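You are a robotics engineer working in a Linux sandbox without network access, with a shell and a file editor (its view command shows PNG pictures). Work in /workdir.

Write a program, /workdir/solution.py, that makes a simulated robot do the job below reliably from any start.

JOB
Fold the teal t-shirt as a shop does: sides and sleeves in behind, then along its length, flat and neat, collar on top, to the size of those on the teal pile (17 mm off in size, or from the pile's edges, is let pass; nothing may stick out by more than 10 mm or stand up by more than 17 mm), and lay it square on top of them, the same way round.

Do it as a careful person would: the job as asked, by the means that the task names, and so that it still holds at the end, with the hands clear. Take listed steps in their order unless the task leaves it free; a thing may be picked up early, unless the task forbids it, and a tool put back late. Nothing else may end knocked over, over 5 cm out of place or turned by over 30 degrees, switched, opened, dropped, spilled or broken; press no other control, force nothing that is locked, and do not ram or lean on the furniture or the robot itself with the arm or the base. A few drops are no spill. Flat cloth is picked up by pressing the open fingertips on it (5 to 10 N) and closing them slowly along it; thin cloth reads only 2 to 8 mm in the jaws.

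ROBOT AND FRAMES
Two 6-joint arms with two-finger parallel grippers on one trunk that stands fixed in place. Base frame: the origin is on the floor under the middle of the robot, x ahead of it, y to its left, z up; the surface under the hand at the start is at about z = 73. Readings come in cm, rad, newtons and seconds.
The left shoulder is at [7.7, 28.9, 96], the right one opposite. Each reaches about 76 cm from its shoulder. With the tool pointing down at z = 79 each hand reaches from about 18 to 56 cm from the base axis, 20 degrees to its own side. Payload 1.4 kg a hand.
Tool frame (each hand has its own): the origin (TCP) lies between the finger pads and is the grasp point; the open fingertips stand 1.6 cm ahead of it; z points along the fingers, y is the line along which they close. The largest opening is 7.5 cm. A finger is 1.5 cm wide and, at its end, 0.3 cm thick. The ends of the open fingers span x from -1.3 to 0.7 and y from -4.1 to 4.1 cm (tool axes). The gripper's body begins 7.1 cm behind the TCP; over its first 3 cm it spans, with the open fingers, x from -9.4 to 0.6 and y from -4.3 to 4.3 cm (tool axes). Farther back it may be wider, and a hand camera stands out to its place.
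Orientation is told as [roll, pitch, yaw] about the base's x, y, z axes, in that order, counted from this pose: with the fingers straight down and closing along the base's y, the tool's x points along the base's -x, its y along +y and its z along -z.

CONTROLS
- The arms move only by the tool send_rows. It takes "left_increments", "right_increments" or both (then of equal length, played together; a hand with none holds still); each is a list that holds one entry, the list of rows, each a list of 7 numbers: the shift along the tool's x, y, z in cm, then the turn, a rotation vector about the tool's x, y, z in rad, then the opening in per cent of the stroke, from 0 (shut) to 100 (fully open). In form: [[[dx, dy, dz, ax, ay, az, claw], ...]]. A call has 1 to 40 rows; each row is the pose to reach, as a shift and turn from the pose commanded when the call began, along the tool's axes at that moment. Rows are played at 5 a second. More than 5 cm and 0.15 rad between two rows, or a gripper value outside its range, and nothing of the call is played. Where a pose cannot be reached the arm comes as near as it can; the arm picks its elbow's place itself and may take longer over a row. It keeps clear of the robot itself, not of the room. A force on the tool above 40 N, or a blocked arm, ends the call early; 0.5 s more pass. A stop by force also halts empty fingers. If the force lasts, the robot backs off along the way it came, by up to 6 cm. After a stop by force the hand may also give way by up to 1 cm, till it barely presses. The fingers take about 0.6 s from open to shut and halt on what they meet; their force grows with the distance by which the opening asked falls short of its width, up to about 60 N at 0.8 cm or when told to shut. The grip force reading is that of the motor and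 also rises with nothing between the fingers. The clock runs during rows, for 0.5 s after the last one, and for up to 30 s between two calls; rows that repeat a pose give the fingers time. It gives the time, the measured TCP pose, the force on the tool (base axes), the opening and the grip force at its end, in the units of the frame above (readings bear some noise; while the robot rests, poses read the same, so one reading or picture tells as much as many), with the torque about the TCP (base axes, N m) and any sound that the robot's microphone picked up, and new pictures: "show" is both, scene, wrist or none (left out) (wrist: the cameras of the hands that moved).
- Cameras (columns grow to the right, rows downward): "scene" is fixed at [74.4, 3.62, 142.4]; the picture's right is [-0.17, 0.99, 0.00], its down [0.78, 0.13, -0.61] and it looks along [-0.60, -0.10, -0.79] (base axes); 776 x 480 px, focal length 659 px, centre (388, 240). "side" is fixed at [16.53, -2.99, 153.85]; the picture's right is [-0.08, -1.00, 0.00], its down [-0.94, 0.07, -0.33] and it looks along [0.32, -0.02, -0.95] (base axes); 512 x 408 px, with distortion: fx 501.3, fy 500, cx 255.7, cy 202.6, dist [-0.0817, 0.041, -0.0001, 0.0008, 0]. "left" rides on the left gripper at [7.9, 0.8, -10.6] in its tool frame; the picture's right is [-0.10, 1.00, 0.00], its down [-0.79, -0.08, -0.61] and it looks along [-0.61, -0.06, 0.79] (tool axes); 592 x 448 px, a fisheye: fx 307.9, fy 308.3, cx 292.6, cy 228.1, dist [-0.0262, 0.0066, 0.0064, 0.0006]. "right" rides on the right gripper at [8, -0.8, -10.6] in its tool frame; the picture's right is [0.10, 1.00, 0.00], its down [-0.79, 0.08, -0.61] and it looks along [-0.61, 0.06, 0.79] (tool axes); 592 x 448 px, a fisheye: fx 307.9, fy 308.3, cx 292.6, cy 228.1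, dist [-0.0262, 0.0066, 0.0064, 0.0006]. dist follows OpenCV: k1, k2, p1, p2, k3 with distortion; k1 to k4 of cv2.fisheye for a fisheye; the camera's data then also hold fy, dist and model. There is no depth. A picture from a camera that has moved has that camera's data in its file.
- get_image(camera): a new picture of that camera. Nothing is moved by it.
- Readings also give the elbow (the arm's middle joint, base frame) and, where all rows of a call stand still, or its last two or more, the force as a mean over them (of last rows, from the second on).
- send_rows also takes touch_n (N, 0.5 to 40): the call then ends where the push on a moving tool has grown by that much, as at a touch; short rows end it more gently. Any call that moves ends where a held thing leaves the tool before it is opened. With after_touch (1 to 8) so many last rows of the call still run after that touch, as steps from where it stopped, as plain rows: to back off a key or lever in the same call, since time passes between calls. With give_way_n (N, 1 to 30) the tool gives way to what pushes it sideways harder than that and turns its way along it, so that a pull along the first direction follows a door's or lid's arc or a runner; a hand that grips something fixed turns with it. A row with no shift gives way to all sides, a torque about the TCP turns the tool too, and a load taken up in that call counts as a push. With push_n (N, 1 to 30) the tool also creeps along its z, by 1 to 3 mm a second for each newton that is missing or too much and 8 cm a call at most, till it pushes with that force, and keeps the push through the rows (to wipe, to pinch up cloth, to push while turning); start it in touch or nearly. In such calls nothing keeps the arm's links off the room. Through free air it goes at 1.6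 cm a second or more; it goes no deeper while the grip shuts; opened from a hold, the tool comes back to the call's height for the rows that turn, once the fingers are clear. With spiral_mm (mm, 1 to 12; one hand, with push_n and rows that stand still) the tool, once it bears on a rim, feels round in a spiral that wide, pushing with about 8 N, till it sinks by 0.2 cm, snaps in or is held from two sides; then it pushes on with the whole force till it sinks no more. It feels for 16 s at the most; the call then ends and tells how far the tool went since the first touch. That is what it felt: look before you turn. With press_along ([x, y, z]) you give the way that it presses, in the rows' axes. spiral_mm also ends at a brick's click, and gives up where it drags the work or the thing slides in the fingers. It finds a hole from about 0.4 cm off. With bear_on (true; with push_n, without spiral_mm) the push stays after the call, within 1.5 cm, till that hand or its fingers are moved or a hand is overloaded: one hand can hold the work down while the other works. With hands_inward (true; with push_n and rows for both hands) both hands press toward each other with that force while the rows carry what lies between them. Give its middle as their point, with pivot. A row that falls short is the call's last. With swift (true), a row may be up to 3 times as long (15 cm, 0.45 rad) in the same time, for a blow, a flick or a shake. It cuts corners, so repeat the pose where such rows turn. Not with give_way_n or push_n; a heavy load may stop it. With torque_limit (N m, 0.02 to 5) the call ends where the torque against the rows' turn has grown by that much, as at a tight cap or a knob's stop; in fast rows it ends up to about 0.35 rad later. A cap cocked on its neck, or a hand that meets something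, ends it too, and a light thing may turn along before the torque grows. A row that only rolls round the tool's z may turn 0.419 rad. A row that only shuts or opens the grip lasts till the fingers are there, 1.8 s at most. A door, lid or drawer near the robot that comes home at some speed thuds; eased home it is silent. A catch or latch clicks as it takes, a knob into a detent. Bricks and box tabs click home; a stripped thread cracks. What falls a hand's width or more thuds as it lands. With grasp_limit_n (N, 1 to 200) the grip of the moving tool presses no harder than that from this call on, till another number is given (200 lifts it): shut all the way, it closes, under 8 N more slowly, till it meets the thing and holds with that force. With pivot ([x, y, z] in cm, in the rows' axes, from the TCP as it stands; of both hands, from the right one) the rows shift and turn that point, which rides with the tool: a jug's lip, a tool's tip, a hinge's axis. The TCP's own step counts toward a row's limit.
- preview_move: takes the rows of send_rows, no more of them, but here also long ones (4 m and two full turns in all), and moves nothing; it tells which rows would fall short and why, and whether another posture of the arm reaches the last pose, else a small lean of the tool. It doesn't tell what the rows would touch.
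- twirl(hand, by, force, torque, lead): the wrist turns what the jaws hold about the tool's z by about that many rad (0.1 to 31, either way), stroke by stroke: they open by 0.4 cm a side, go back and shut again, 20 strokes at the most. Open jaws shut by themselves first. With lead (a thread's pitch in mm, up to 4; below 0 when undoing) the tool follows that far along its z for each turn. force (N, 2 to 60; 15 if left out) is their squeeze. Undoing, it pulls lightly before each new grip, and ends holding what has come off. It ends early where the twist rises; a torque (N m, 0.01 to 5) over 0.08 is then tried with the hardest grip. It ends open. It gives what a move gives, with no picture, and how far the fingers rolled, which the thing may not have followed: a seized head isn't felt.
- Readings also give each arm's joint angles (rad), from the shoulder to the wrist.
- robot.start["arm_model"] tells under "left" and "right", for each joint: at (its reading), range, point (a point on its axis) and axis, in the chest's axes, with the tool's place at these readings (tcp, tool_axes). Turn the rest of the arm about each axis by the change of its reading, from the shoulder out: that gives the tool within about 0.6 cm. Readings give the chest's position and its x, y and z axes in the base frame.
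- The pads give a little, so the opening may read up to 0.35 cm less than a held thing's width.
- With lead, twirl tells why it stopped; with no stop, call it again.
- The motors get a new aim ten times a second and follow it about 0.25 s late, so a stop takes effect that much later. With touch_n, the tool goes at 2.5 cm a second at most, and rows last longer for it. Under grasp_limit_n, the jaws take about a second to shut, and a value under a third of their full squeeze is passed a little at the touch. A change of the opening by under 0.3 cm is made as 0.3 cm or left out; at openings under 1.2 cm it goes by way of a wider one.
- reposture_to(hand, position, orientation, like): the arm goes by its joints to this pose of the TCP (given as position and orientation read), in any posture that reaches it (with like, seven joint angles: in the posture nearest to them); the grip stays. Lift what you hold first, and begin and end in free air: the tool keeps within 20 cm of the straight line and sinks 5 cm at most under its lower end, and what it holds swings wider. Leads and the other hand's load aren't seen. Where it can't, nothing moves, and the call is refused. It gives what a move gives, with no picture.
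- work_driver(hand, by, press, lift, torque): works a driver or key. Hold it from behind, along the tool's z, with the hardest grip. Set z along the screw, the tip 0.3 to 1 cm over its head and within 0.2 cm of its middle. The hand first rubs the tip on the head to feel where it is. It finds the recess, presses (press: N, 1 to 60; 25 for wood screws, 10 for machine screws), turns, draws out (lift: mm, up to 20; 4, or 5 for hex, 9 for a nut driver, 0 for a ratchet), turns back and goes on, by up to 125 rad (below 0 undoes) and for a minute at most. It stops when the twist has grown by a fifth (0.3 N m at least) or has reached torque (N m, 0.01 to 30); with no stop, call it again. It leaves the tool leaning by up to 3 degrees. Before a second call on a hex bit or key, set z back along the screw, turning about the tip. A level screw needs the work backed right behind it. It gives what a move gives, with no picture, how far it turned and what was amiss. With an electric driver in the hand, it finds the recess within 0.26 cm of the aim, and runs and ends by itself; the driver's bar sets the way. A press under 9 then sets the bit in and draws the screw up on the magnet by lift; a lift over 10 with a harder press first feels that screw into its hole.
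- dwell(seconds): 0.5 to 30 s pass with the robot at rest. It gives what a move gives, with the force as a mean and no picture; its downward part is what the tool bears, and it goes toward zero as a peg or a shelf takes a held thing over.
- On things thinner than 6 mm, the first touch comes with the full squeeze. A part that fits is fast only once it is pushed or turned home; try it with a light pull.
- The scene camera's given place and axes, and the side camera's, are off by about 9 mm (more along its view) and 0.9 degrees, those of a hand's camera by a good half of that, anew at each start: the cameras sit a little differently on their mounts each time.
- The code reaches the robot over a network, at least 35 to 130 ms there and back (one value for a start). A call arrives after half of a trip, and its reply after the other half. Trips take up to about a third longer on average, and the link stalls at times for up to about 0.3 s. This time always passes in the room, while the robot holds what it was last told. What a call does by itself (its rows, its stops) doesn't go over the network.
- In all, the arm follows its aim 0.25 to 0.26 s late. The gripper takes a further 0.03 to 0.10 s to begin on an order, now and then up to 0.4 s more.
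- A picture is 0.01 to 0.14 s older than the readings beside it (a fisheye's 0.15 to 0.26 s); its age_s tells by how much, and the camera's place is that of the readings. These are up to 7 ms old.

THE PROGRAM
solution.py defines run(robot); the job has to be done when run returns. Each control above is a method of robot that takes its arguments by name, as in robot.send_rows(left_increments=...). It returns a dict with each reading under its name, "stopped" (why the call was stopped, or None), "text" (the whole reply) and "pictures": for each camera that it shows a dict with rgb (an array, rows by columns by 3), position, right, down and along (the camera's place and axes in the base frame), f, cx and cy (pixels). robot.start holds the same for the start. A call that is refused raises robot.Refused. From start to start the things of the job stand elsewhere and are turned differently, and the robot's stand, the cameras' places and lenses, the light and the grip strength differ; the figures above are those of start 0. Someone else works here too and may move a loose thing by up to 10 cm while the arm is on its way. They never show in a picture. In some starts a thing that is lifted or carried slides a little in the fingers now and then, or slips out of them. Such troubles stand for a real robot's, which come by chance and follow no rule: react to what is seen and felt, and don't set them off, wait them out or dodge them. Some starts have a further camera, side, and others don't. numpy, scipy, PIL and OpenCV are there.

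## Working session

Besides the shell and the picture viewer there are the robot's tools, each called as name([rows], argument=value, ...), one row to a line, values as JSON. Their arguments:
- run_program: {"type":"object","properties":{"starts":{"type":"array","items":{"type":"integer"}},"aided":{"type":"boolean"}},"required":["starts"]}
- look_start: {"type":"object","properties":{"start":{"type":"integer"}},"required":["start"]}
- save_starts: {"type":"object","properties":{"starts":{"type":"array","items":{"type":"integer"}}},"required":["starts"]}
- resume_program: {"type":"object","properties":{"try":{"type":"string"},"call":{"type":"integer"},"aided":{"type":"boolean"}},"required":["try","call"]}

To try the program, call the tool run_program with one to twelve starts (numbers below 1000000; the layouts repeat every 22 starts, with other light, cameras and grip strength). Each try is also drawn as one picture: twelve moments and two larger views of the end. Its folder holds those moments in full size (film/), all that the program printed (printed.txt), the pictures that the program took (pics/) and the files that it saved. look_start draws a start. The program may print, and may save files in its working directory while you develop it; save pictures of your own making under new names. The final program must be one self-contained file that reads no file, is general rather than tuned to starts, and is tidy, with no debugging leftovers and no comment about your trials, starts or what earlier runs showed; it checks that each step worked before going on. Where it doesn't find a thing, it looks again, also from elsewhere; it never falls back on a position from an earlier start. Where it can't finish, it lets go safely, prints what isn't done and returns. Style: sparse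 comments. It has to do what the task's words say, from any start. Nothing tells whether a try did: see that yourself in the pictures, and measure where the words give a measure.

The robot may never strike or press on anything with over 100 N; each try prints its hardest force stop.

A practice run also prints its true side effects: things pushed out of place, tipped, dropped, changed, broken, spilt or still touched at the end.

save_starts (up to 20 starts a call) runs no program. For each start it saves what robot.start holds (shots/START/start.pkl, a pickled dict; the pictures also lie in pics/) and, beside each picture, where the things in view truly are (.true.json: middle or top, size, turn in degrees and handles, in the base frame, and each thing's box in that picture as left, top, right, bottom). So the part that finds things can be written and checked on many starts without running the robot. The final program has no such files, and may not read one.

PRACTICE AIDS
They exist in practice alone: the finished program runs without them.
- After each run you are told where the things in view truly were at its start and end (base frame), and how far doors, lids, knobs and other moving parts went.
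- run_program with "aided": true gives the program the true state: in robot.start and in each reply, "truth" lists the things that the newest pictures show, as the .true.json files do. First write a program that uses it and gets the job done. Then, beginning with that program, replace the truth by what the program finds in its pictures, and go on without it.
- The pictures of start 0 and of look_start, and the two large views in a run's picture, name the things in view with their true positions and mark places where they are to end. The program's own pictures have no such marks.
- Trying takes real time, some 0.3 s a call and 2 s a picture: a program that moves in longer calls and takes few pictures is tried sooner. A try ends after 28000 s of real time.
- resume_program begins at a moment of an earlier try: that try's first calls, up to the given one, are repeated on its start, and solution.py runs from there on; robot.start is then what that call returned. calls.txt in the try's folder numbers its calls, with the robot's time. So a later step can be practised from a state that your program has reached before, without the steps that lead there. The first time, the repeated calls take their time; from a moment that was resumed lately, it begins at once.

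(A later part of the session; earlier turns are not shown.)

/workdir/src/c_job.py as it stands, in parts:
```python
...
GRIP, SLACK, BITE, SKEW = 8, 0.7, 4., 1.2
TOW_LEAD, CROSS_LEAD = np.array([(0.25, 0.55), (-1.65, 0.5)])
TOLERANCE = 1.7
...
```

run_program(starts=[401,402,404,405,406,407,408,409,411,413,414,415], aided=true)

```text
start 401: the program ran to its end; ended at 237 s after 87 calls; force stops 0; side effects: none; picture: runs/052_start401/film.png
truly, at the start (base frame, cm): teal t-shirt middle [51.7, 5.4, 73.2], its own corners (two of the hem, then the upper outer ends) [[29.1, -11.9, 73.2], [28.1, 21.4, 73.2], [62.4, 31.0, 73.3], [63.9, -19.5, 73.3]], the middle of its top edge [72.0, 6.0, 73.2], 100% lying open; folded teal t-shirt middle [46.9, 44.9, 76.1], turned -119.0 degrees; folded teal t-shirt middle [47.2, 44.2, 74.0], turned -122.0 degrees
truly, at the end (base frame, cm): teal t-shirt middle [46.0, 46.4, 78.4], its own corners (two of the hem, then the upper outer ends) [[52.6, 42.9, 78.2], [52.8, 41.3, 78.4], [49.4, 46.6, 78.9], [45.2, 48.2, 77.9]], the middle of its top edge [56.4, 40.5, 77.3], 29% lying open; folded teal t-shirt middle [46.9, 45.0, 76.1], turned -119.0 degrees; folded teal t-shirt middle [47.2, 44.2, 74.0], turned -122.0 degrees
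The shirt is folded and lies on the pile.

start 402: the program ran to its end; ended at 282 s after 104 calls; force stops 0; side effects: none; picture: runs/052_start402/film.png
truly, at the start (base frame, cm): teal t-shirt middle [50.6, 0.9, 73.2], its own corners (two of the hem, then the upper outer ends) [[25.8, -13.2, 73.2], [29.3, 19.9, 73.2], [64.7, 24.8, 73.3], [59.4, -25.4, 73.3]], the middle of its top edge [70.8, -1.2, 73.2], 100% lying open; folded teal t-shirt middle [46.9, 41.3, 76.1], turned -78.0 degrees; folded teal t-shirt middle [48.3, 41.4, 74.0], turned -80.0 degrees
truly, at the end (base frame, cm): teal t-shirt middle [46.0, 41.4, 78.3], its own corners (two of the hem, then the upper outer ends) [[54.3, 47.1, 78.4], [55.6, 38.3, 77.9], [47.6, 45.5, 78.4], [43.8, 48.1, 79.1]], the middle of its top edge [57.5, 41.6, 77.3], 28% lying open; folded teal t-shirt middle [46.8, 41.5, 76.1], turned -76.0 degrees; folded teal t-shirt middle [48.3, 41.4, 74.0], turned -80.0 degrees
The shirt is folded and lies on the pile.

start 404: the program ran to its end; ended at 218 s after 79 calls; force stops 0; side effects: none; picture: runs/052_start404/film.png
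truly, at the start (base frame, cm): teal t-shirt middle [47.6, -15.5, 73.2], its own corners (two of the hem, then the upper outer ends) [[24.6, -32.3, 73.2], [24.3, 1.0, 73.2], [58.9, 9.8, 73.3], [59.3, -40.6, 73.3]], the middle of its top edge [67.9, -15.4, 73.2], 100% lying open; folded teal t-shirt middle [38.9, 30.3, 76.1], turned -83.0 degrees; folded teal t-shirt middle [40.2, 30.1, 74.0], turned -85.0 degrees
truly, at the end (base frame, cm): teal t-shirt middle [38.1, 29.8, 78.4], its own corners (two of the hem, then the upper outer ends) [[45.9, 31.4, 78.3], [46.8, 30.8, 78.1], [38.8, 26.5, 78.1], [36.4, 31.7, 78.4]], the middle of its top edge [49.6, 30.3, 77.3], 29% lying open; folded teal t-shirt middle [39.0, 30.5, 76.1], turned -83.0 degrees; folded teal t-shirt middle [40.2, 30.1, 74.0], turned -86.0 degrees
The shirt is folded and lies on the pile.

start 405: the program ran to its end; ended at 208 s after 80 calls; force stops 0; side effects: none; picture: runs/052_start405/film.png
truly, at the start (base frame, cm): teal t-shirt middle [47.3, 10.7, 73.2], its own corners (two of the hem, then the upper outer ends) [[24.4, -6.3, 73.2], [23.9, 27.0, 73.2], [58.4, 36.1, 73.3], [59.2, -14.3, 73.3]], the middle of its top edge [67.6, 11.0, 73.2], 100% lying open; folded teal t-shirt middle [30.8, 44.9, 76.1], turned -85.0 degrees; folded teal t-shirt middle [32.2, 44.5, 74.0], turned -88.0 degrees
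truly, at the end (base frame, cm): teal t-shirt middle [29.3, 45.1, 78.4], its own corners (two of the hem, then the upper outer ends) [[36.5, 47.6, 78.0], [37.7, 43.4, 78.0], [30.3, 44.2, 77.6], [28.5, 47.7, 78.0]], the middle of its top edge [41.7, 46.1, 77.4], 31% lying open; folded teal t-shirt middle [30.8, 44.9, 76.1], turned -85.0 degrees; folded teal t-shirt middle [32.2, 44.5, 74.0], turned -88.0 degrees
The shirt is folded and lies on the pile.

start 406: the program ran to its end; ended at 262 s after 93 calls; force stops 0; side effects: none; picture: runs/052_start406/film.png
truly, at the start (base frame, cm): teal t-shirt middle [42.4, 9.3, 73.2], its own corners (two of the hem, then the upper outer ends) [[16.7, -3.1, 73.2], [22.5, 29.7, 73.2], [58.1, 32.2, 73.3], [49.4, -17.5, 73.3]], the middle of its top edge [62.4, 5.8, 73.2], 100% lying open; folded teal t-shirt middle [40.6, 59.8, 76.1], turned -88.0 degrees; folded teal t-shirt middle [41.7, 59.1, 74.0], turned -91.0 degrees
truly, at the end (base frame, cm): teal t-shirt middle [39.9, 59.9, 78.3], its own corners (two of the hem, then the upper outer ends) [[48.8, 62.5, 78.1], [48.8, 59.6, 78.0], [42.3, 58.1, 77.6], [38.7, 62.8, 78.0]], the middle of its top edge [51.0, 60.1, 77.4], 29% lying open
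The shirt is folded and lies on the pile.

start 407: the program ran to its end; ended at 207 s after 77 calls; force stops 0; side effects: none; picture: runs/052_start407/film.png
truly, at the start (base frame, cm): teal t-shirt middle [51.4, -2.6, 73.2], its own corners (two of the hem, then the upper outer ends) [[30.0, -21.4, 73.2], [26.8, 11.7, 73.2], [60.4, 23.6, 73.3], [65.3, -26.7, 73.3]], the middle of its top edge [71.6, -0.7, 73.2], 100% lying open; folded teal t-shirt middle [53.2, 46.5, 76.1], turned -75.0 degrees
truly, at the end (base frame, cm): teal t-shirt middle [51.8, 46.3, 78.3], its own corners (two of the hem, then the upper outer ends) [[59.5, 50.5, 78.1], [60.4, 46.3, 78.2], [54.9, 50.3, 78.5], [50.5, 43.7, 78.6]], the middle of its top edge [63.2, 49.2, 77.3], 28% lying open; folded teal t-shirt middle [53.1, 46.6, 76.1], turned -75.0 degrees; folded teal t-shirt middle [54.5, 46.7, 74.0], turned -78.0 degrees
The shirt is folded and lies on the pile.

start 408: the program ran to its end; ended at 236 s after 86 calls; force stops 0; side effects: none; picture: runs/052_start408/film.png
truly, at the start (base frame, cm): teal t-shirt middle [53.3, 9.3, 73.2], its own corners (two of the hem, then the upper outer ends) [[29.0, -5.6, 73.2], [31.5, 27.6, 73.2], [66.7, 33.6, 73.3], [62.9, -16.8, 73.3]], the middle of its top edge [73.5, 7.7, 73.2], 100% lying open; folded teal t-shirt middle [50.8, 46.6, 76.1], turned -71.0 degrees; folded teal t-shirt middle [52.1, 46.5, 74.0], turned -73.0 degrees
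truly, at the end (base frame, cm): teal t-shirt middle [48.9, 45.9, 78.3], its own corners (two of the hem, then the upper outer ends) [[56.2, 49.9, 78.1], [56.7, 47.1, 78.0], [50.7, 50.9, 78.5], [49.2, 43.0, 78.0]], the middle of its top edge [59.9, 50.7, 77.3], 28% lying open; folded teal t-shirt middle [50.8, 46.6, 76.1], turned -71.0 degrees; folded teal t-shirt middle [52.1, 46.5, 74.0], turned -73.0 degrees
The shirt is folded and lies on the pile.

start 409: the program ran to its end; ended at 232 s after 86 calls; force stops 0; side effects: none; picture: runs/052_start409/film.png
truly, at the start (base frame, cm): teal t-shirt middle [46.5, 0.6, 73.2], its own corners (two of the hem, then the upper outer ends) [[25.5, -18.7, 73.2], [21.5, 14.4, 73.2], [54.9, 27.0, 73.3], [60.9, -23.1, 73.3]], the middle of its top edge [66.6, 3.0, 73.2], 100% lying open; folded teal t-shirt middle [44.0, 42.0, 76.1], turned -63.0 degrees; folded teal t-shirt middle [45.2, 41.4, 74.0], turned -65.0 degrees
truly, at the end (base frame, cm): teal t-shirt middle [42.3, 41.6, 78.3], its own corners (two of the hem, then the upper outer ends) [[47.8, 48.2, 78.0], [50.4, 43.0, 78.2], [42.8, 44.4, 79.0], [40.9, 46.2, 78.5]], the middle of its top edge [53.4, 46.4, 77.3], 30% lying open; folded teal t-shirt middle [44.0, 42.0, 76.1], turned -63.0 degrees; folded teal t-shirt middle [45.2, 41.4, 74.0], turned -65.0 degrees
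The shirt is folded and lies on the pile.

start 411: the program ran to its end; ended at 246 s after 96 calls; force stops 0; side effects: none; picture: runs/052_start411/film.png
truly, at the start (base frame, cm): teal t-shirt middle [43.4, -6.4, 73.2], its own corners (two of the hem, then the upper outer ends) [[19.3, -21.6, 73.2], [21.3, 11.6, 73.2], [56.5, 18.0, 73.3], [53.3, -32.3, 73.3]], the middle of its top edge [63.7, -7.7, 73.2], 100% lying open; folded teal t-shirt middle [49.0, 42.5, 76.1], turned -81.0 degrees; folded teal t-shirt middle [50.4, 42.5, 74.0], turned -84.0 degrees
truly, at the end (base frame, cm): teal t-shirt middle [47.7, 42.6, 78.3], its own corners (two of the hem, then the upper outer ends) [[55.0, 45.7, 78.0], [56.5, 41.7, 78.1], [46.9, 42.3, 78.7], [49.8, 42.6, 77.6]], the middle of its top edge [59.2, 43.3, 77.3], 29% lying open; folded teal t-shirt middle [49.0, 42.5, 76.1], turned -81.0 degrees; folded teal t-shirt middle [50.4, 42.5, 74.0], turned -84.0 degrees
The shirt is folded and lies on the pile.

start 413: the program ran to its end; ended at 227 s after 86 calls; force stops 0; side effects: none; picture: runs/052_start413/film.png
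truly, at the start (base frame, cm): teal t-shirt middle [46.2, 11.1, 73.2], its own corners (two of the hem, then the upper outer ends) [[26.1, -9.1, 73.2], [20.6, 23.7, 73.2], [53.4, 37.9, 73.3], [61.7, -11.9, 73.3]], the middle of its top edge [66.2, 14.4, 73.2], 100% lying open; folded teal t-shirt middle [41.5, 55.5, 76.1], turned -111.0 degrees; folded teal t-shirt middle [42.1, 54.8, 74.0], turned -114.0 degrees
truly, at the end (base frame, cm): teal t-shirt middle [40.5, 55.7, 78.3], its own corners (two of the hem, then the upper outer ends) [[48.8, 54.5, 78.1], [47.5, 52.5, 78.1], [42.1, 54.9, 78.1], [38.9, 57.2, 77.6]], the middle of its top edge [51.7, 51.9, 77.3], 30% lying open; folded teal t-shirt middle [41.5, 55.5, 76.1], turned -111.0 degrees; folded teal t-shirt middle [42.1, 54.8, 74.0], turned -114.0 degrees
The shirt is folded and lies on the pile.

start 414: the program ran to its end; ended at 219 s after 80 calls; force stops 0; side effects: none; picture: runs/052_start414/film.png
truly, at the start (base frame, cm): teal t-shirt middle [42.9, 5.2, 73.2], its own corners (two of the hem, then the upper outer ends) [[17.8, -8.3, 73.2], [22.1, 24.7, 73.2], [57.5, 28.8, 73.3], [51.0, -21.3, 73.3]], the middle of its top edge [63.0, 2.6, 73.2], 100% lying open; folded teal t-shirt middle [43.5, 47.5, 76.1], turned -119.0 degrees; folded teal t-shirt middle [43.8, 46.8, 74.0], turned -122.0 degrees
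truly, at the end (base frame, cm): teal t-shirt middle [43.0, 47.4, 78.3], its own corners (two of the hem, then the upper outer ends) [[52.3, 45.3, 78.4], [49.4, 41.4, 78.1], [47.7, 47.7, 79.0], [42.1, 45.4, 78.0]], the middle of its top edge [52.7, 42.7, 77.3], 28% lying open; folded teal t-shirt middle [43.5, 47.6, 76.1], turned -119.0 degrees; folded teal t-shirt middle [43.8, 46.8, 74.0], turned -122.0 degrees
The shirt is folded and lies on the pile.

start 415: the program ran to its end; ended at 230 s after 87 calls; force stops 0; side effects: none; picture: runs/052_start415/film.png
truly, at the start (base frame, cm): teal t-shirt middle [43.3, -3.4, 73.2], its own corners (two of the hem, then the upper outer ends) [[17.4, -15.3, 73.2], [23.7, 17.3, 73.2], [59.4, 19.2, 73.3], [49.8, -30.4, 73.3]], the middle of its top edge [63.2, -7.3, 73.2], 100% lying open; folded teal t-shirt middle [34.0, 49.2, 76.1], turned -59.0 degrees; folded teal t-shirt middle [35.2, 48.7, 74.0], turned -62.0 degrees
truly, at the end (base frame, cm): teal t-shirt middle [33.3, 48.6, 78.3], its own corners (two of the hem, then the upper outer ends) [[39.3, 53.8, 78.1], [41.1, 49.9, 78.2], [34.8, 52.7, 79.3], [32.2, 48.8, 77.6]], the middle of its top edge [43.6, 54.6, 77.3], 30% lying open; folded teal t-shirt middle [33.9, 49.2, 76.1], turned -59.0 degrees; folded teal t-shirt middle [35.2, 48.7, 74.0], turned -62.0 degrees
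The shirt is folded and lies on the pile.
```

```bash
cd /workdir; for d in runs/052_*; do echo $d; grep -E "^(PLACED|TUG|SETBACK|GRIP)" $d/log.txt; grep REL $d/log.txt | tail -1; done; python3 dev/t67.py 052; python3 dev/t37.py 052 -1 | tail -3
```

```text
runs/052_start401
GRIP [  8.85 -27.29] -24.9 w [18.5, 19.0, 19.4]
PLACED tow [0.09 0.76] -0.8 edges [ 0.51 -0.34  0.75  1.11]
PLACED pat [-0.03  0.87] -1.5 edges [ 0.64 -0.41  0.63  1.22]
REL centre [-1.5, 0.8, 1.2] corners [[-11.0, 9.6, 1.6], [-11.3, -7.6, 0.9], [10.2, -8.7, 1.0], [8.5, 10.4, 0.5]] neck [10.5, 0.7, 0.1] hem [[6.0, 0.9, 1.0], [7.0, -0.4, 1.2]] top 3.3
runs/052_start402
GRIP [  6.52 -26.71] -40.6 w [18.0, 18.9, 19.1]
PLACED tow [1.33 0.06] 3.7 edges [-0.6   0.37  2.61  0.86]
TUG -1 [[-6.4, -7.1], [-7.7, -6.6], [-9.1, -6.2]]
PLACED tug [0.02 0.09] -3.5 edges [0.55 0.87 1.11 0.44]
PLACED pat [0.07 0.01] -4.6 edges [0.58 1.18 1.31 0.43]
REL centre [-0.8, 0.1, 1.1] corners [[9.9, 7.7, 1.5], [-9.4, 9.5, 0.5], [-11.0, -8.5, 0.6], [9.0, -10.2, 2.7]] neck [10.4, -2.5, 0.1] hem [[8.6, 3.6, 1.2], [7.8, -5.2, 0.7]] top 3.7
runs/052_start404
GRIP [  9.91 -26.79] -30.8 w [17.8, 19.4, 19.0]
PLACED tow [ 0.37 -0.28] -1.6 edges [-0.33  1.1   0.49  0.24]
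PLACED pat [ 0.36 -0.3 ] -1.6 edges [-0.29  1.13  0.54  0.2 ]
REL centre [-1.0, -0.6, 1.2] corners [[8.6, 8.8, 0.7], [-10.8, 7.8, 1.9], [-9.8, -8.9, 0.5], [10.7, -9.4, 2.1]] neck [10.5, -1.5, 0.1] hem [[7.0, 0.1, 1.1], [7.8, -0.7, 0.9]] top 3.2
runs/052_start405
GRIP [ 10.92 -26.83] -30.1 w [17.8, 20.2, 19.8]
PLACED tow [0.04 0.29] 1.0 edges [0.8  1.12 0.34 1.49]
PLACED pat [0.21 0.35] 0.5 edges [0.65 1.11 1.04 1.63]
REL centre [-1.5, 0.3, 1.2] corners [[8.5, 10.3, 0.9], [-11.8, 8.5, 1.5], [-10.3, -9.0, 0.1], [10.6, -8.8, 0.4]] neck [11.0, 0.2, 0.2] hem [[5.9, 2.2, 0.8], [6.7, -2.1, 0.8]] top 3.5
runs/052_start406
GRIP [ 10.23 -26.87] -28.0 w [18.5, 19.6, 18.9]
PLACED tow [0.84 0.74] 2.8 edges [-0.23  0.23  1.52  1.62]
TUG -1 [[-7.4, -6.4], [-8.2, -7.0], [-9.0, -7.5]]
PLACED tug [0.47 0.05] 2.0 edges [0.11 0.99 1.13 1.18]
PLACED pat [0.17 0.08] 1.3 edges [0.41 0.94 0.77 1.14]
REL centre [-0.7, 0.0, 1.1] corners [[8.7, 9.8, 1.1], [-10.9, 8.6, 1.1], [-10.0, -9.8, 1.0], [10.1, -9.3, 1.5]] neck [10.4, -0.3, 0.2] hem [[8.3, 2.2, 0.9], [8.2, -0.7, 0.8]] top 3.1
runs/052_start407
GRIP [  4.83 -28.09] -33.5 w [17.8, 19.2, 18.0]
PLACED tow [ 0.22 -0.16] -4.1 edges [0.46 0.96 0.92 0.27]
PLACED pat [ 0.16 -0.05] -4.4 edges [0.52 0.81 1.04 0.39]
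REL centre [-1.3, 0.0, 1.1] corners [[9.6, 8.0, 0.6], [-11.5, 8.1, 0.5], [-11.7, -7.5, 0.8], [9.6, -9.6, 1.1]] neck [10.4, -0.1, 0.1] hem [[7.2, 2.1, 0.9], [7.0, -2.2, 1.0]] top 2.9
runs/052_start408
GRIP [  5.79 -27.43] -31.9 w [17.4, 18.3, 18.4]
PLACED tow [ 0.68 -0.4 ] -2.9 edges [ 0.2   0.55  1.7  -0.41]
TUG 1 [[-8.6, 6.1], [-9.4, 6.0], [-10.2, 5.9]]
PLACED tug [ 0.02 -0.01] 1.7 edges [0.71 0.17 0.88 0.01]
PLACED pat [-0.11  0.03] 1.8 edges [0.84 0.03 0.84 0.24]
REL centre [-2.0, -0.0, 1.1] corners [[9.1, 8.3, 1.2], [-12.2, 7.3, 1.1], [-11.8, -8.3, 1.3], [10.3, -7.8, 1.4]] neck [9.9, 0.9, 0.1] hem [[6.2, 1.4, 0.9], [5.7, -1.4, 0.8]] top 2.9
runs/052_start409
GRIP [  9.17 -26.91] -33.0 w [19.0, 19.7, 17.5]
PLACED tow [0.84 0.54] 0.3 edges [-0.24  0.15  1.38  0.84]
TUG -1 [[-8.3, -6.3], [-9.1, -6.4], [-10.0, -6.5]]
PLACED tug [0.27 0.2 ] -1.6 edges [0.38 0.67 1.1  0.66]
PLACED pat [0.27 0.29] -1.8 edges [0.41 0.52 1.07 0.68]
REL centre [-1.7, 0.4, 1.1] corners [[9.9, 9.2, 1.3], [-11.7, 8.8, 1.7], [-11.6, -8.1, 0.7], [9.8, -7.9, 1.3]] neck [10.4, -0.3, 0.1] hem [[6.2, 3.8, 0.8], [6.2, -2.0, 1.0]] top 2.9
runs/052_start411
GRIP [  6.67 -28.28] -32.2 w [18.1, 18.9, 18.0]
PLACED tow [1.19 0.09] -1.0 edges [-0.35  0.51  2.02  0.43]
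TUG 1 [[-8.2, 6.5], [-9.2, 6.7], [-10.1, 6.9]]
PLACED tug [0.76 0.36] 0.7 edges [0.06 0.11 1.81 1.  ]
TUG -1 [[-8.1, -5.9], [-9.0, -5.8], [-9.8, -5.7]]
PLACED tug [0.22 0.33] -2.0 edges [0.5  0.39 1.11 0.65]
PLACED pat [0.25 0.29] -2.2 edges [0.53 0.57 1.19 0.67]
REL centre [-1.3, 0.3, 1.1] corners [[8.9, 9.6, 0.9], [-10.8, 8.9, 0.6], [-11.0, -7.8, 1.1], [9.6, -8.7, 1.6]] neck [10.2, -0.8, 0.1] hem [[6.4, 2.2, 0.8], [7.3, -2.0, 0.9]] top 3.2
runs/052_start413
GRIP [  9.86 -26.19] -31.7 w [18.1, 18.8, 18.3]
PLACED tow [0.72 0.07] 0.2 edges [-0.1   0.42  1.58  0.45]
TUG -1 [[-8.0, -6.2], [-8.9, -5.9], [-9.7, -5.5]]
PLACED tug [ 0.56 -0.3 ] -0.2 edges [0.08 0.92 1.42 0.28]
PLACED pat [ 0.6  -0.23] -0.5 edges [0.03 0.84 1.44 0.36]
REL centre [-1.0, -0.2, 1.1] corners [[-10.6, 8.6, 1.4], [-10.7, -8.3, 1.0], [10.5, -9.2, 1.3], [9.7, 9.1, 1.3]] neck [10.8, 0.3, 0.1] hem [[7.2, 1.7, 0.9], [6.7, -0.7, 0.9]] top 2.9
runs/052_start414
GRIP [ 13.56 -26.39] -37.0 w [17.1, 18.5, 18.3]
PLACED tow [ 0.64 -0.48] -3.2 edges [-0.21  0.82  1.05 -0.53]
PLACED pat [ 0.57 -0.48] -2.6 edges [-0.24  1.02  0.93 -0.44]
REL centre [-0.3, -0.4, 1.1] corners [[-10.6, 8.1, 1.0], [-10.2, -8.8, 0.6], [10.5, -9.4, 2.8], [9.8, 8.6, 1.3]] neck [10.4, 0.2, 0.1] hem [[8.8, 2.3, 1.2], [8.2, -2.6, 0.9]] top 3.2
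runs/052_start415
GRIP [  9.69 -27.61] -30.2 w [18.1, 19.9, 18.3]
PLACED tow [1.29 0.48] 2.2 edges [-0.52  0.17  2.38  1.34]
TUG -1 [[-7.8, -6.5], [-9.0, -6.7], [-10.1, -6.9]]
PLACED tug [ 0.72 -0.2 ] -1.5 edges [-0.07  0.99  1.14  0.87]
PLACED pat [ 0.77 -0.14] -2.2 edges [-0.3   1.02  1.28  0.9 ]
REL centre [-0.8, -0.2, 1.1] corners [[10.1, 9.0, 0.6], [-11.1, 8.4, 1.1], [-11.0, -8.8, 0.8], [10.3, -9.8, 1.1]] neck [11.1, -0.4, 0.1] hem [[7.0, 1.2, 0.9], [6.5, -3.1, 1.0]] top 3.0
run      bear  lean  gap  gap2 | plan u,v | tip u,v | pile err u v yaw | corner | com | neck | yaw yaw0 com0 L0
052_401   49.3  34.9 0.49 0.68 -10.2   7.8 -10.2   6.9  -0.2  -0.1   0.4 -10.7   9.6  -1.5   0.8  10.5   0.8   1.1 -26.4   7.0 -26.5  21.8
052_402    1.7  15.7 0.80 0.67  -8.4   7.0  -8.1   6.7  -0.8   0.2  -1.4  -9.6   8.3   0.2   0.4  11.7  -0.1   5.9 -40.5   6.1 -26.7  21.0
052_404   -6.2  -3.1 0.76 0.73  -9.0   6.6  -8.5   6.2   0.2   0.1  -0.7 -10.8   7.8  -1.0  -0.5  10.5  -1.2   3.6 -27.6   8.1 -25.1  20.9
052_405   24.6  -5.4 0.81 0.78  -9.8   6.5  -9.6   6.0   0.1   0.7  -0.3 -11.8   8.4  -1.5   0.2  11.0   0.1   4.2 -28.9   8.6 -26.3  21.7
052_406   39.6  34.2 0.79 0.79  -9.4   7.6  -8.5   6.9   0.0  -0.5   0.4 -10.7   8.9  -0.1   0.7  11.0   0.8   6.8 -28.8   8.5 -25.7  20.6
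052_407    4.1  33.2 0.61 0.64  -9.7   6.8  -9.0   6.5  -0.4  -0.6  -0.9 -11.6   8.3  -1.4   0.2  10.4  -0.1  -1.8 -34.0   3.4 -26.2  22.0
052_408    0.8  27.5 0.78 0.76  -8.9   6.9  -8.3   6.5  -0.1  -0.2  -0.8 -11.0   8.0  -1.3  -0.2  10.9  -0.4  -1.4 -33.3   4.1 -25.5  21.9
052_409  -10.0   9.8 0.80 0.78  -8.6   7.4  -8.7   7.1  -0.1  -0.6  -1.4 -11.5   8.9  -1.1   0.8  11.1   0.8   3.7 -30.5   8.1 -24.9  21.6
052_411    5.7  21.5 0.67 0.64  -9.2   7.1  -9.2   6.7  -0.3   0.6  -0.7 -10.4   8.5  -0.6   0.3  11.4  -0.5   2.3 -27.8   5.8 -27.9  21.7
052_413   57.0  33.5 0.74 0.65 -10.4   7.6  -9.4   6.9   0.4  -0.1  -0.2 -10.4   8.5  -0.6   0.1  11.3   1.1   3.5 -31.8   8.2 -25.2  21.9
052_414   55.5  22.4 0.86 0.86  -9.9   6.9  -8.7   6.3   0.8  -1.0  -0.2 -10.7   8.1  -0.5  -0.3  10.2   0.1   1.0 -35.8  11.5 -24.1  20.8
052_415    2.9  -1.0 0.79 0.79  -9.0   6.9  -8.6   6.5   0.4   0.3  -0.1 -11.0   8.3  -0.2   0.3  11.8   1.0   4.6 -30.0   7.5 -26.7  21.0
052_413 85 ag 0.89 mid [ 0.41 -0.23] yaw -0.4 | true [ 0.69 -0.17] vc 0.0 yaw -0.6 | L [8.9  9.81 9.59] R [ -9.26 -10.13 -10.29] near [-11.31 -11.92 -10.96] neck 11.1 10.8
052_414 79 ag 0.91 mid [ 0.57 -0.48] yaw -2.6 | true [ 1.36 -0.42] vc -0.4 yaw -0.0 | L [8.72 9.01 8.75] R [ -8.57  -9.95 -10.47] near [-10.47 -11.21 -10.59] neck 10.8 10.4
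052_415 86 ag 0.95 mid [ 0.77 -0.14] yaw -2.2 | true [ 0.88 -0.21] vc -0.3 yaw -0.6 | L [ 9.21 10.35  9.24] R [ -8.83 -10.29 -10.47] near [-10.84 -11.09 -11.15] neck 11.0 11.1
```

View /workdir/dev/m.png

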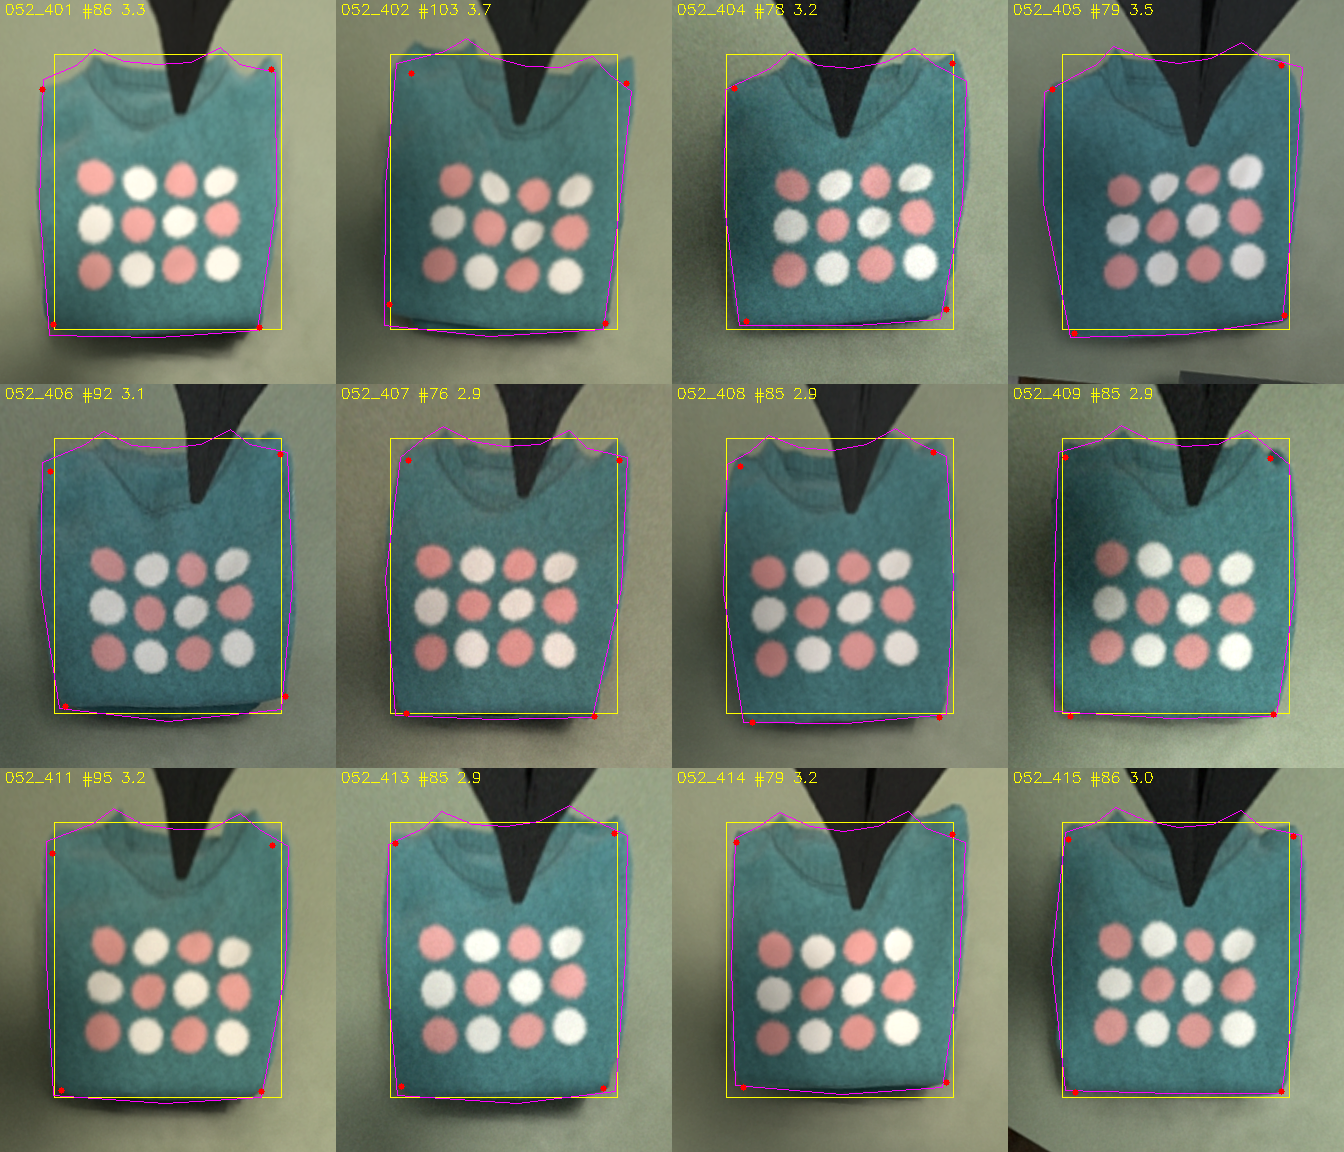

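```bash
cd /workdir && ls runs/052_start414 | grep -v '^c[0-9]' ; ls runs/052_start414/film runs/052_start414/pics | head -70; cat dev/t37.py; cat dev/off.py
```

```text
aims.pkl
calls.txt
film
film.png
log.txt
pics
printed.txt
solution.py
runs/052_start414/film:
00_0s.png
01_20s.png
02_36s.png
03_55s.png
04_66s.png
05_83s.png
06_103s.png
07_128s.png
08_143s.png
09_172s.png
10_192s.png
11_219s.png

runs/052_start414/pics:
000_left.json
000_left.png
000_right.json
000_right.png
000_scene.json
000_scene.png
000_side.json
000_side.png
001_left.json
001_left.png
002_left.json
002_left.png
002_right.json
002_right.png
006_left.json
006_left.png
006_right.json
006_right.png
011_left.json
011_left.png
011_right.json
011_right.png
012_left.json
012_left.png
012_right.json
012_right.png
024_left.json
024_left.png
024_right.json
024_right.png
025_left.json
025_left.png
025_right.json
025_right.png
037_left.json
037_left.png
037_right.json
037_right.png
043_left.json
043_left.png
043_right.json
043_right.png
044_left.json
044_left.png
044_right.json
044_right.png
053_left.json
053_left.png
053_right.json
053_right.png
059_left.json
059_left.png
059_right.json
059_right.png
060_left.json
exec(open('/workdir/dev/off.py').read())
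ims=[]; idx=[int(x) for x in sys.argv[2].split(',')]
for run in sum((runs(r) for r in sys.argv[1].split(',')),[]):
    T=open(path(run)+'/log.txt').read(); tw=[int(n) for n in re.findall(r'^#(\d+) (?:tow|draw)',T,re.M)]
    if not tw: continue
    hs=[n for n in calls(run,'hover') if n>tw[0]]
    for i in idx:
        if i>=len(hs) or -i>len(hs): continue
        n=hs[i]; J=at(run,n); t=DBG['truth']['teal t-shirt']; Q=true_pile(); P=J.pile; v=J.views[0]
        top=find_print(v,P.at(0,0,PACKET_HEIGHT),14,45)
        if not top: print(run,n,'no print'); continue
        s=Outline('packet',top.at(-CENTRE,0,-PACKET_HEIGHT)).fit([v],(30,15,8,4,3),(0.01,0.03)); M=s.middle(); C=P.local(s.frame(*s.corners.T))
        c=Q.local(np.array(t['corners'])); cr=c[c[:,0]<0]; sh=c[c[:,0]>0]; yaw=np.degrees(np.arctan2(sh[:,1].mean()-cr[:,1].mean(),20.4))
        print(run,n,'ag %.2f'%v.agreement,'mid',P.local(M.o),'yaw %.1f'%np.degrees(M.yaw-P.yaw),'| true',(Q.local(np.array(t['centre']))+[1.7,0]),'vc %.1f yaw %.1f'%(c[:,1].mean(),yaw),'| L',C[1:4,1],'R',C[:-4:-1,1],'near',C[[1,0,-1],0],'neck %.1f'%P.local(s.neck())[0],'%.1f'%Q.local(np.array(t['neck']))[0])
        im,f=ortho(v,P,(-16,16),(-14,14),1.,12); cv2.putText(im,run+f" #{n} {t['top_z']-77.2:.1f}",(4,14),0,0.5,(0,255,255),1)
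        cv2.rectangle(im,f(11.45,9.45),f(-11.45,-9.45),(0,255,255),1); cv2.polylines(im,[np.array([f(*x) for x in C])],True,(255,0,255),1)
        for x in c: cv2.circle(im,f(*x),3,(0,0,255),-1)
        ims.append(im)
sheet(ims,4)
import sys,os,pickle,re,glob; sys.path[:0]=['/workdir','/workdir/dev']
os.makedirs('/tmp/t10',exist_ok=True); os.chdir('/tmp/t10')
from solution import *
import solution as SOL
SOL.log=lambda *a: None
def runs(prefix):
    return [prefix[:3]+'_'+d.split('start')[1] for d in sorted(glob.glob(f'/workdir/runs/{prefix[:3]}_start{prefix[4:] or "*"}'),key=lambda d:int(d.split('start')[1]))]
def path(run): return f'/workdir/runs/{run[:3]}_start{run[4:]}'
def calls(run,tag=None):
    return [int(n) for n,t in re.findall(r'^#(\d+) (\S+)',open(path(run)+'/log.txt').read(),re.M) if tag in(None,t) and os.path.exists(path(run)+f'/c{int(n):03d}.pkl')]
def at(run,n): return restore(None,run,n)
def true_pile():
    p=DBG['truth']['folded teal t-shirt']; return Frame((*p['centre'][:2],77.2),rad(p['yaw']+90))
def ortho(view,F,ur,vr,z=0,k=12):
    U,V=np.meshgrid(np.arange(ur[1],ur[0],-1/k),np.arange(vr[1],vr[0],-1/k),indexing='ij'); q=view.project(F(U,V,z)).astype(np.float32)
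    im=cv2.remap(view.picture['rgb'],q[...,0],q[...,1],cv2.INTER_CUBIC)[...,::-1]
    return np.clip(im*(170/np.percentile(view.picture['rgb'],90)),0,255).astype(np.uint8).copy(), (lambda u,v:(int((vr[1]-v)*k),int((ur[1]-u)*k)))
def sheet(ims,cols,name='m.png'):
    ims=list(ims)+[ims[0]*0]*(-len(ims)%cols); cv2.imwrite('/workdir/dev/'+name,np.vstack([np.hstack(ims[i:i+cols]) for i in range(0,len(ims),cols)]))
def heights(views,F,ur,vr,zs,k=6,win=4.):
    U,V=np.meshgrid(np.arange(ur[1],ur[0],-1/k),np.arange(vr[1],vr[0],-1/k),indexing='ij'); G=lambda a,s:cv2.GaussianBlur(a,(0,0),s)
    gs=[np.log(v.picture['rgb'].astype(np.float32).sum(2)+10) for v in views]; sc=[]
    for z in zs:
        o=[]
        for v,g in zip(views,gs):
            q=v.project(F(U,V,z)).astype(np.float32); a=cv2.remap(G(g,0.7),q[...,0],q[...,1],cv2.INTER_LINEAR); a=a-G(a,2.5); o.append(a/np.sqrt(G(a*a,2.5)+2e-5))
        sc.append(sum(G(o[i]*o[j],win) for i in range(len(o)) for j in range(i))/(len(o)*(len(o)-1)/2))
    sc=np.array(sc); from scipy.ndimage import gaussian_filter1d,median_filter
    sc=gaussian_filter1d(sc,1,axis=0); return median_filter(np.array(zs)[sc.argmax(0)],5),sc.max(0)
def colour(Z,C,lo=0,hi=6):
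    im=cv2.applyColorMap(np.clip((Z-lo)/(hi-lo)*255,0,255).astype(np.uint8),cv2.COLORMAP_TURBO); im[C<0.2]//=4; return im
```

```bash
cd /workdir && sed -i 's/\[(0.25, 0.55), (-1.65, 0.5)\]/[(0.05, 0.55), (-1.65, 0.5)]/' src/c_job.py && cp src/c_job.py dev/c_job_053.py && cat src/a_head.py src/b_vision.py src/c_job.py > solution.py && awk 'length>120{print FILENAME": "FNR}' solution.py; wc -l solution.py; python3 -m pyflakes solution.py 2>&1 | head; python3 - <<'E'
import ast,re,collections
s=open('/workdir/solution.py').read(); t=ast.parse(s)
names=[]
for n in ast.walk(t):
    if isinstance(n,(ast.FunctionDef,ast.ClassDef)): names.append(n.name)
    if isinstance(n,ast.Name) and isinstance(n.ctx,ast.Store): names.append(n.id)
    if isinstance(n,ast.Attribute) and isinstance(n.ctx,ast.Store): names.append(n.attr)
    if isinstance(n,ast.arg): names.append(n.arg)
    if isinstance(n,ast.alias): names.append(n.asname or n.name)
print([n for n in set(names) if len(re.findall(r'\b'+n+r'\b',s))<2])
E
grep -n '#' solution.py; head -5 runs/052_start414/calls.txt; tail -5 runs/052_start414/calls.txt; cat runs/052_start414/pics/060_left.json; ls runs/052_start414/pics | tail -24 | tr '\n' ' '
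```

```text
1179 solution.py
python3.13: No module named pyflakes
['run', '__getitem__', '__call__']
30:# The shirt's own axes: u from the middle of the hem to the collar, v to the left.
34:# Half outlines; each corner is u, v, how far each of these may be off, and the radius of the edge.
46:# The print on a folded shirt, from the middle of that shirt.
835:        # The opened fingers stroke the pinched edges over, so that they unroll.
923:        # The tow will draw the upper half aside on the lower one, so it is laid a little to the other side.
1012:        # Near the shoulder the wrist leans away from it, to make room for the camera.
1019:        # The jaws open away from the inner finger, which then strokes the heaped edge flat.
1027:        # A pull across the arm falls shorter than one along it.
1030:        # The hand twists the more, the more the shirt has to swing.
1041:            # The hand comes from the right, as it did in the survey, so that its joints' errors are the same.
1047:                # Behind a shirt that lies too far ahead, the edge in sight is the pile's; the crease is farther on.
1 2.0 s send_rows
2 4.2 s send_rows
3 7.1 s send_rows
4 10.5 s send_rows
5 13.5 s send_rows
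76 208.6 s send_rows
77 211.8 s send_rows
78 214.3 s send_rows
79 216.1 s send_rows
80 218.7 s send_rows
{"position": [21.19, 42.43, 110.4], "right": [0.0988, 0.9938, 0.052], "down": [0.7315, -0.1079, 0.6732], "along": [0.6747, -0.0284, -0.7375], "f": 307.9, "cx": 292.6, "cy": 228.1, "fy": 308.3, "dist": [-0.0262, 0.0066, 0.0064, 0.0006], "model": "fisheye", "age_s": 0.206}060_left.json 060_left.png 070_left.json 070_left.png 071_left.json 071_left.png 072_left.json 072_left.png 075_left.json 075_left.png 076_left.json 076_left.png 087_left.json 087_left.png 089_left.json 089_left.png 104_left.json 104_left.png 106_left.json 106_left.png 107_left.json 107_left.png 107_right.json 107_right.png 
```

```bash
cd /workdir && python3 -c "
import random; random.seed(5)
L=list(range(22)); random.shuffle(L)
print([22*random.randrange(50,45000)+l for l in L], L)"; md5sum solution.py; cp solution.py dev/final_053.py
```

```text
[589576, 404064, 263622, 562605, 231207, 104821, 201172, 892018, 891333, 642459, 183771, 191753, 3654, 8773, 303082, 311769, 240232, 241120, 418214, 453321, 287856, 778555] [20, 12, 18, 21, 9, 13, 4, 6, 3, 15, 5, 1, 2, 17, 10, 7, 14, 0, 16, 11, 8, 19]
fd63eab10d2373d8c91e74010651f424  solution.py
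```

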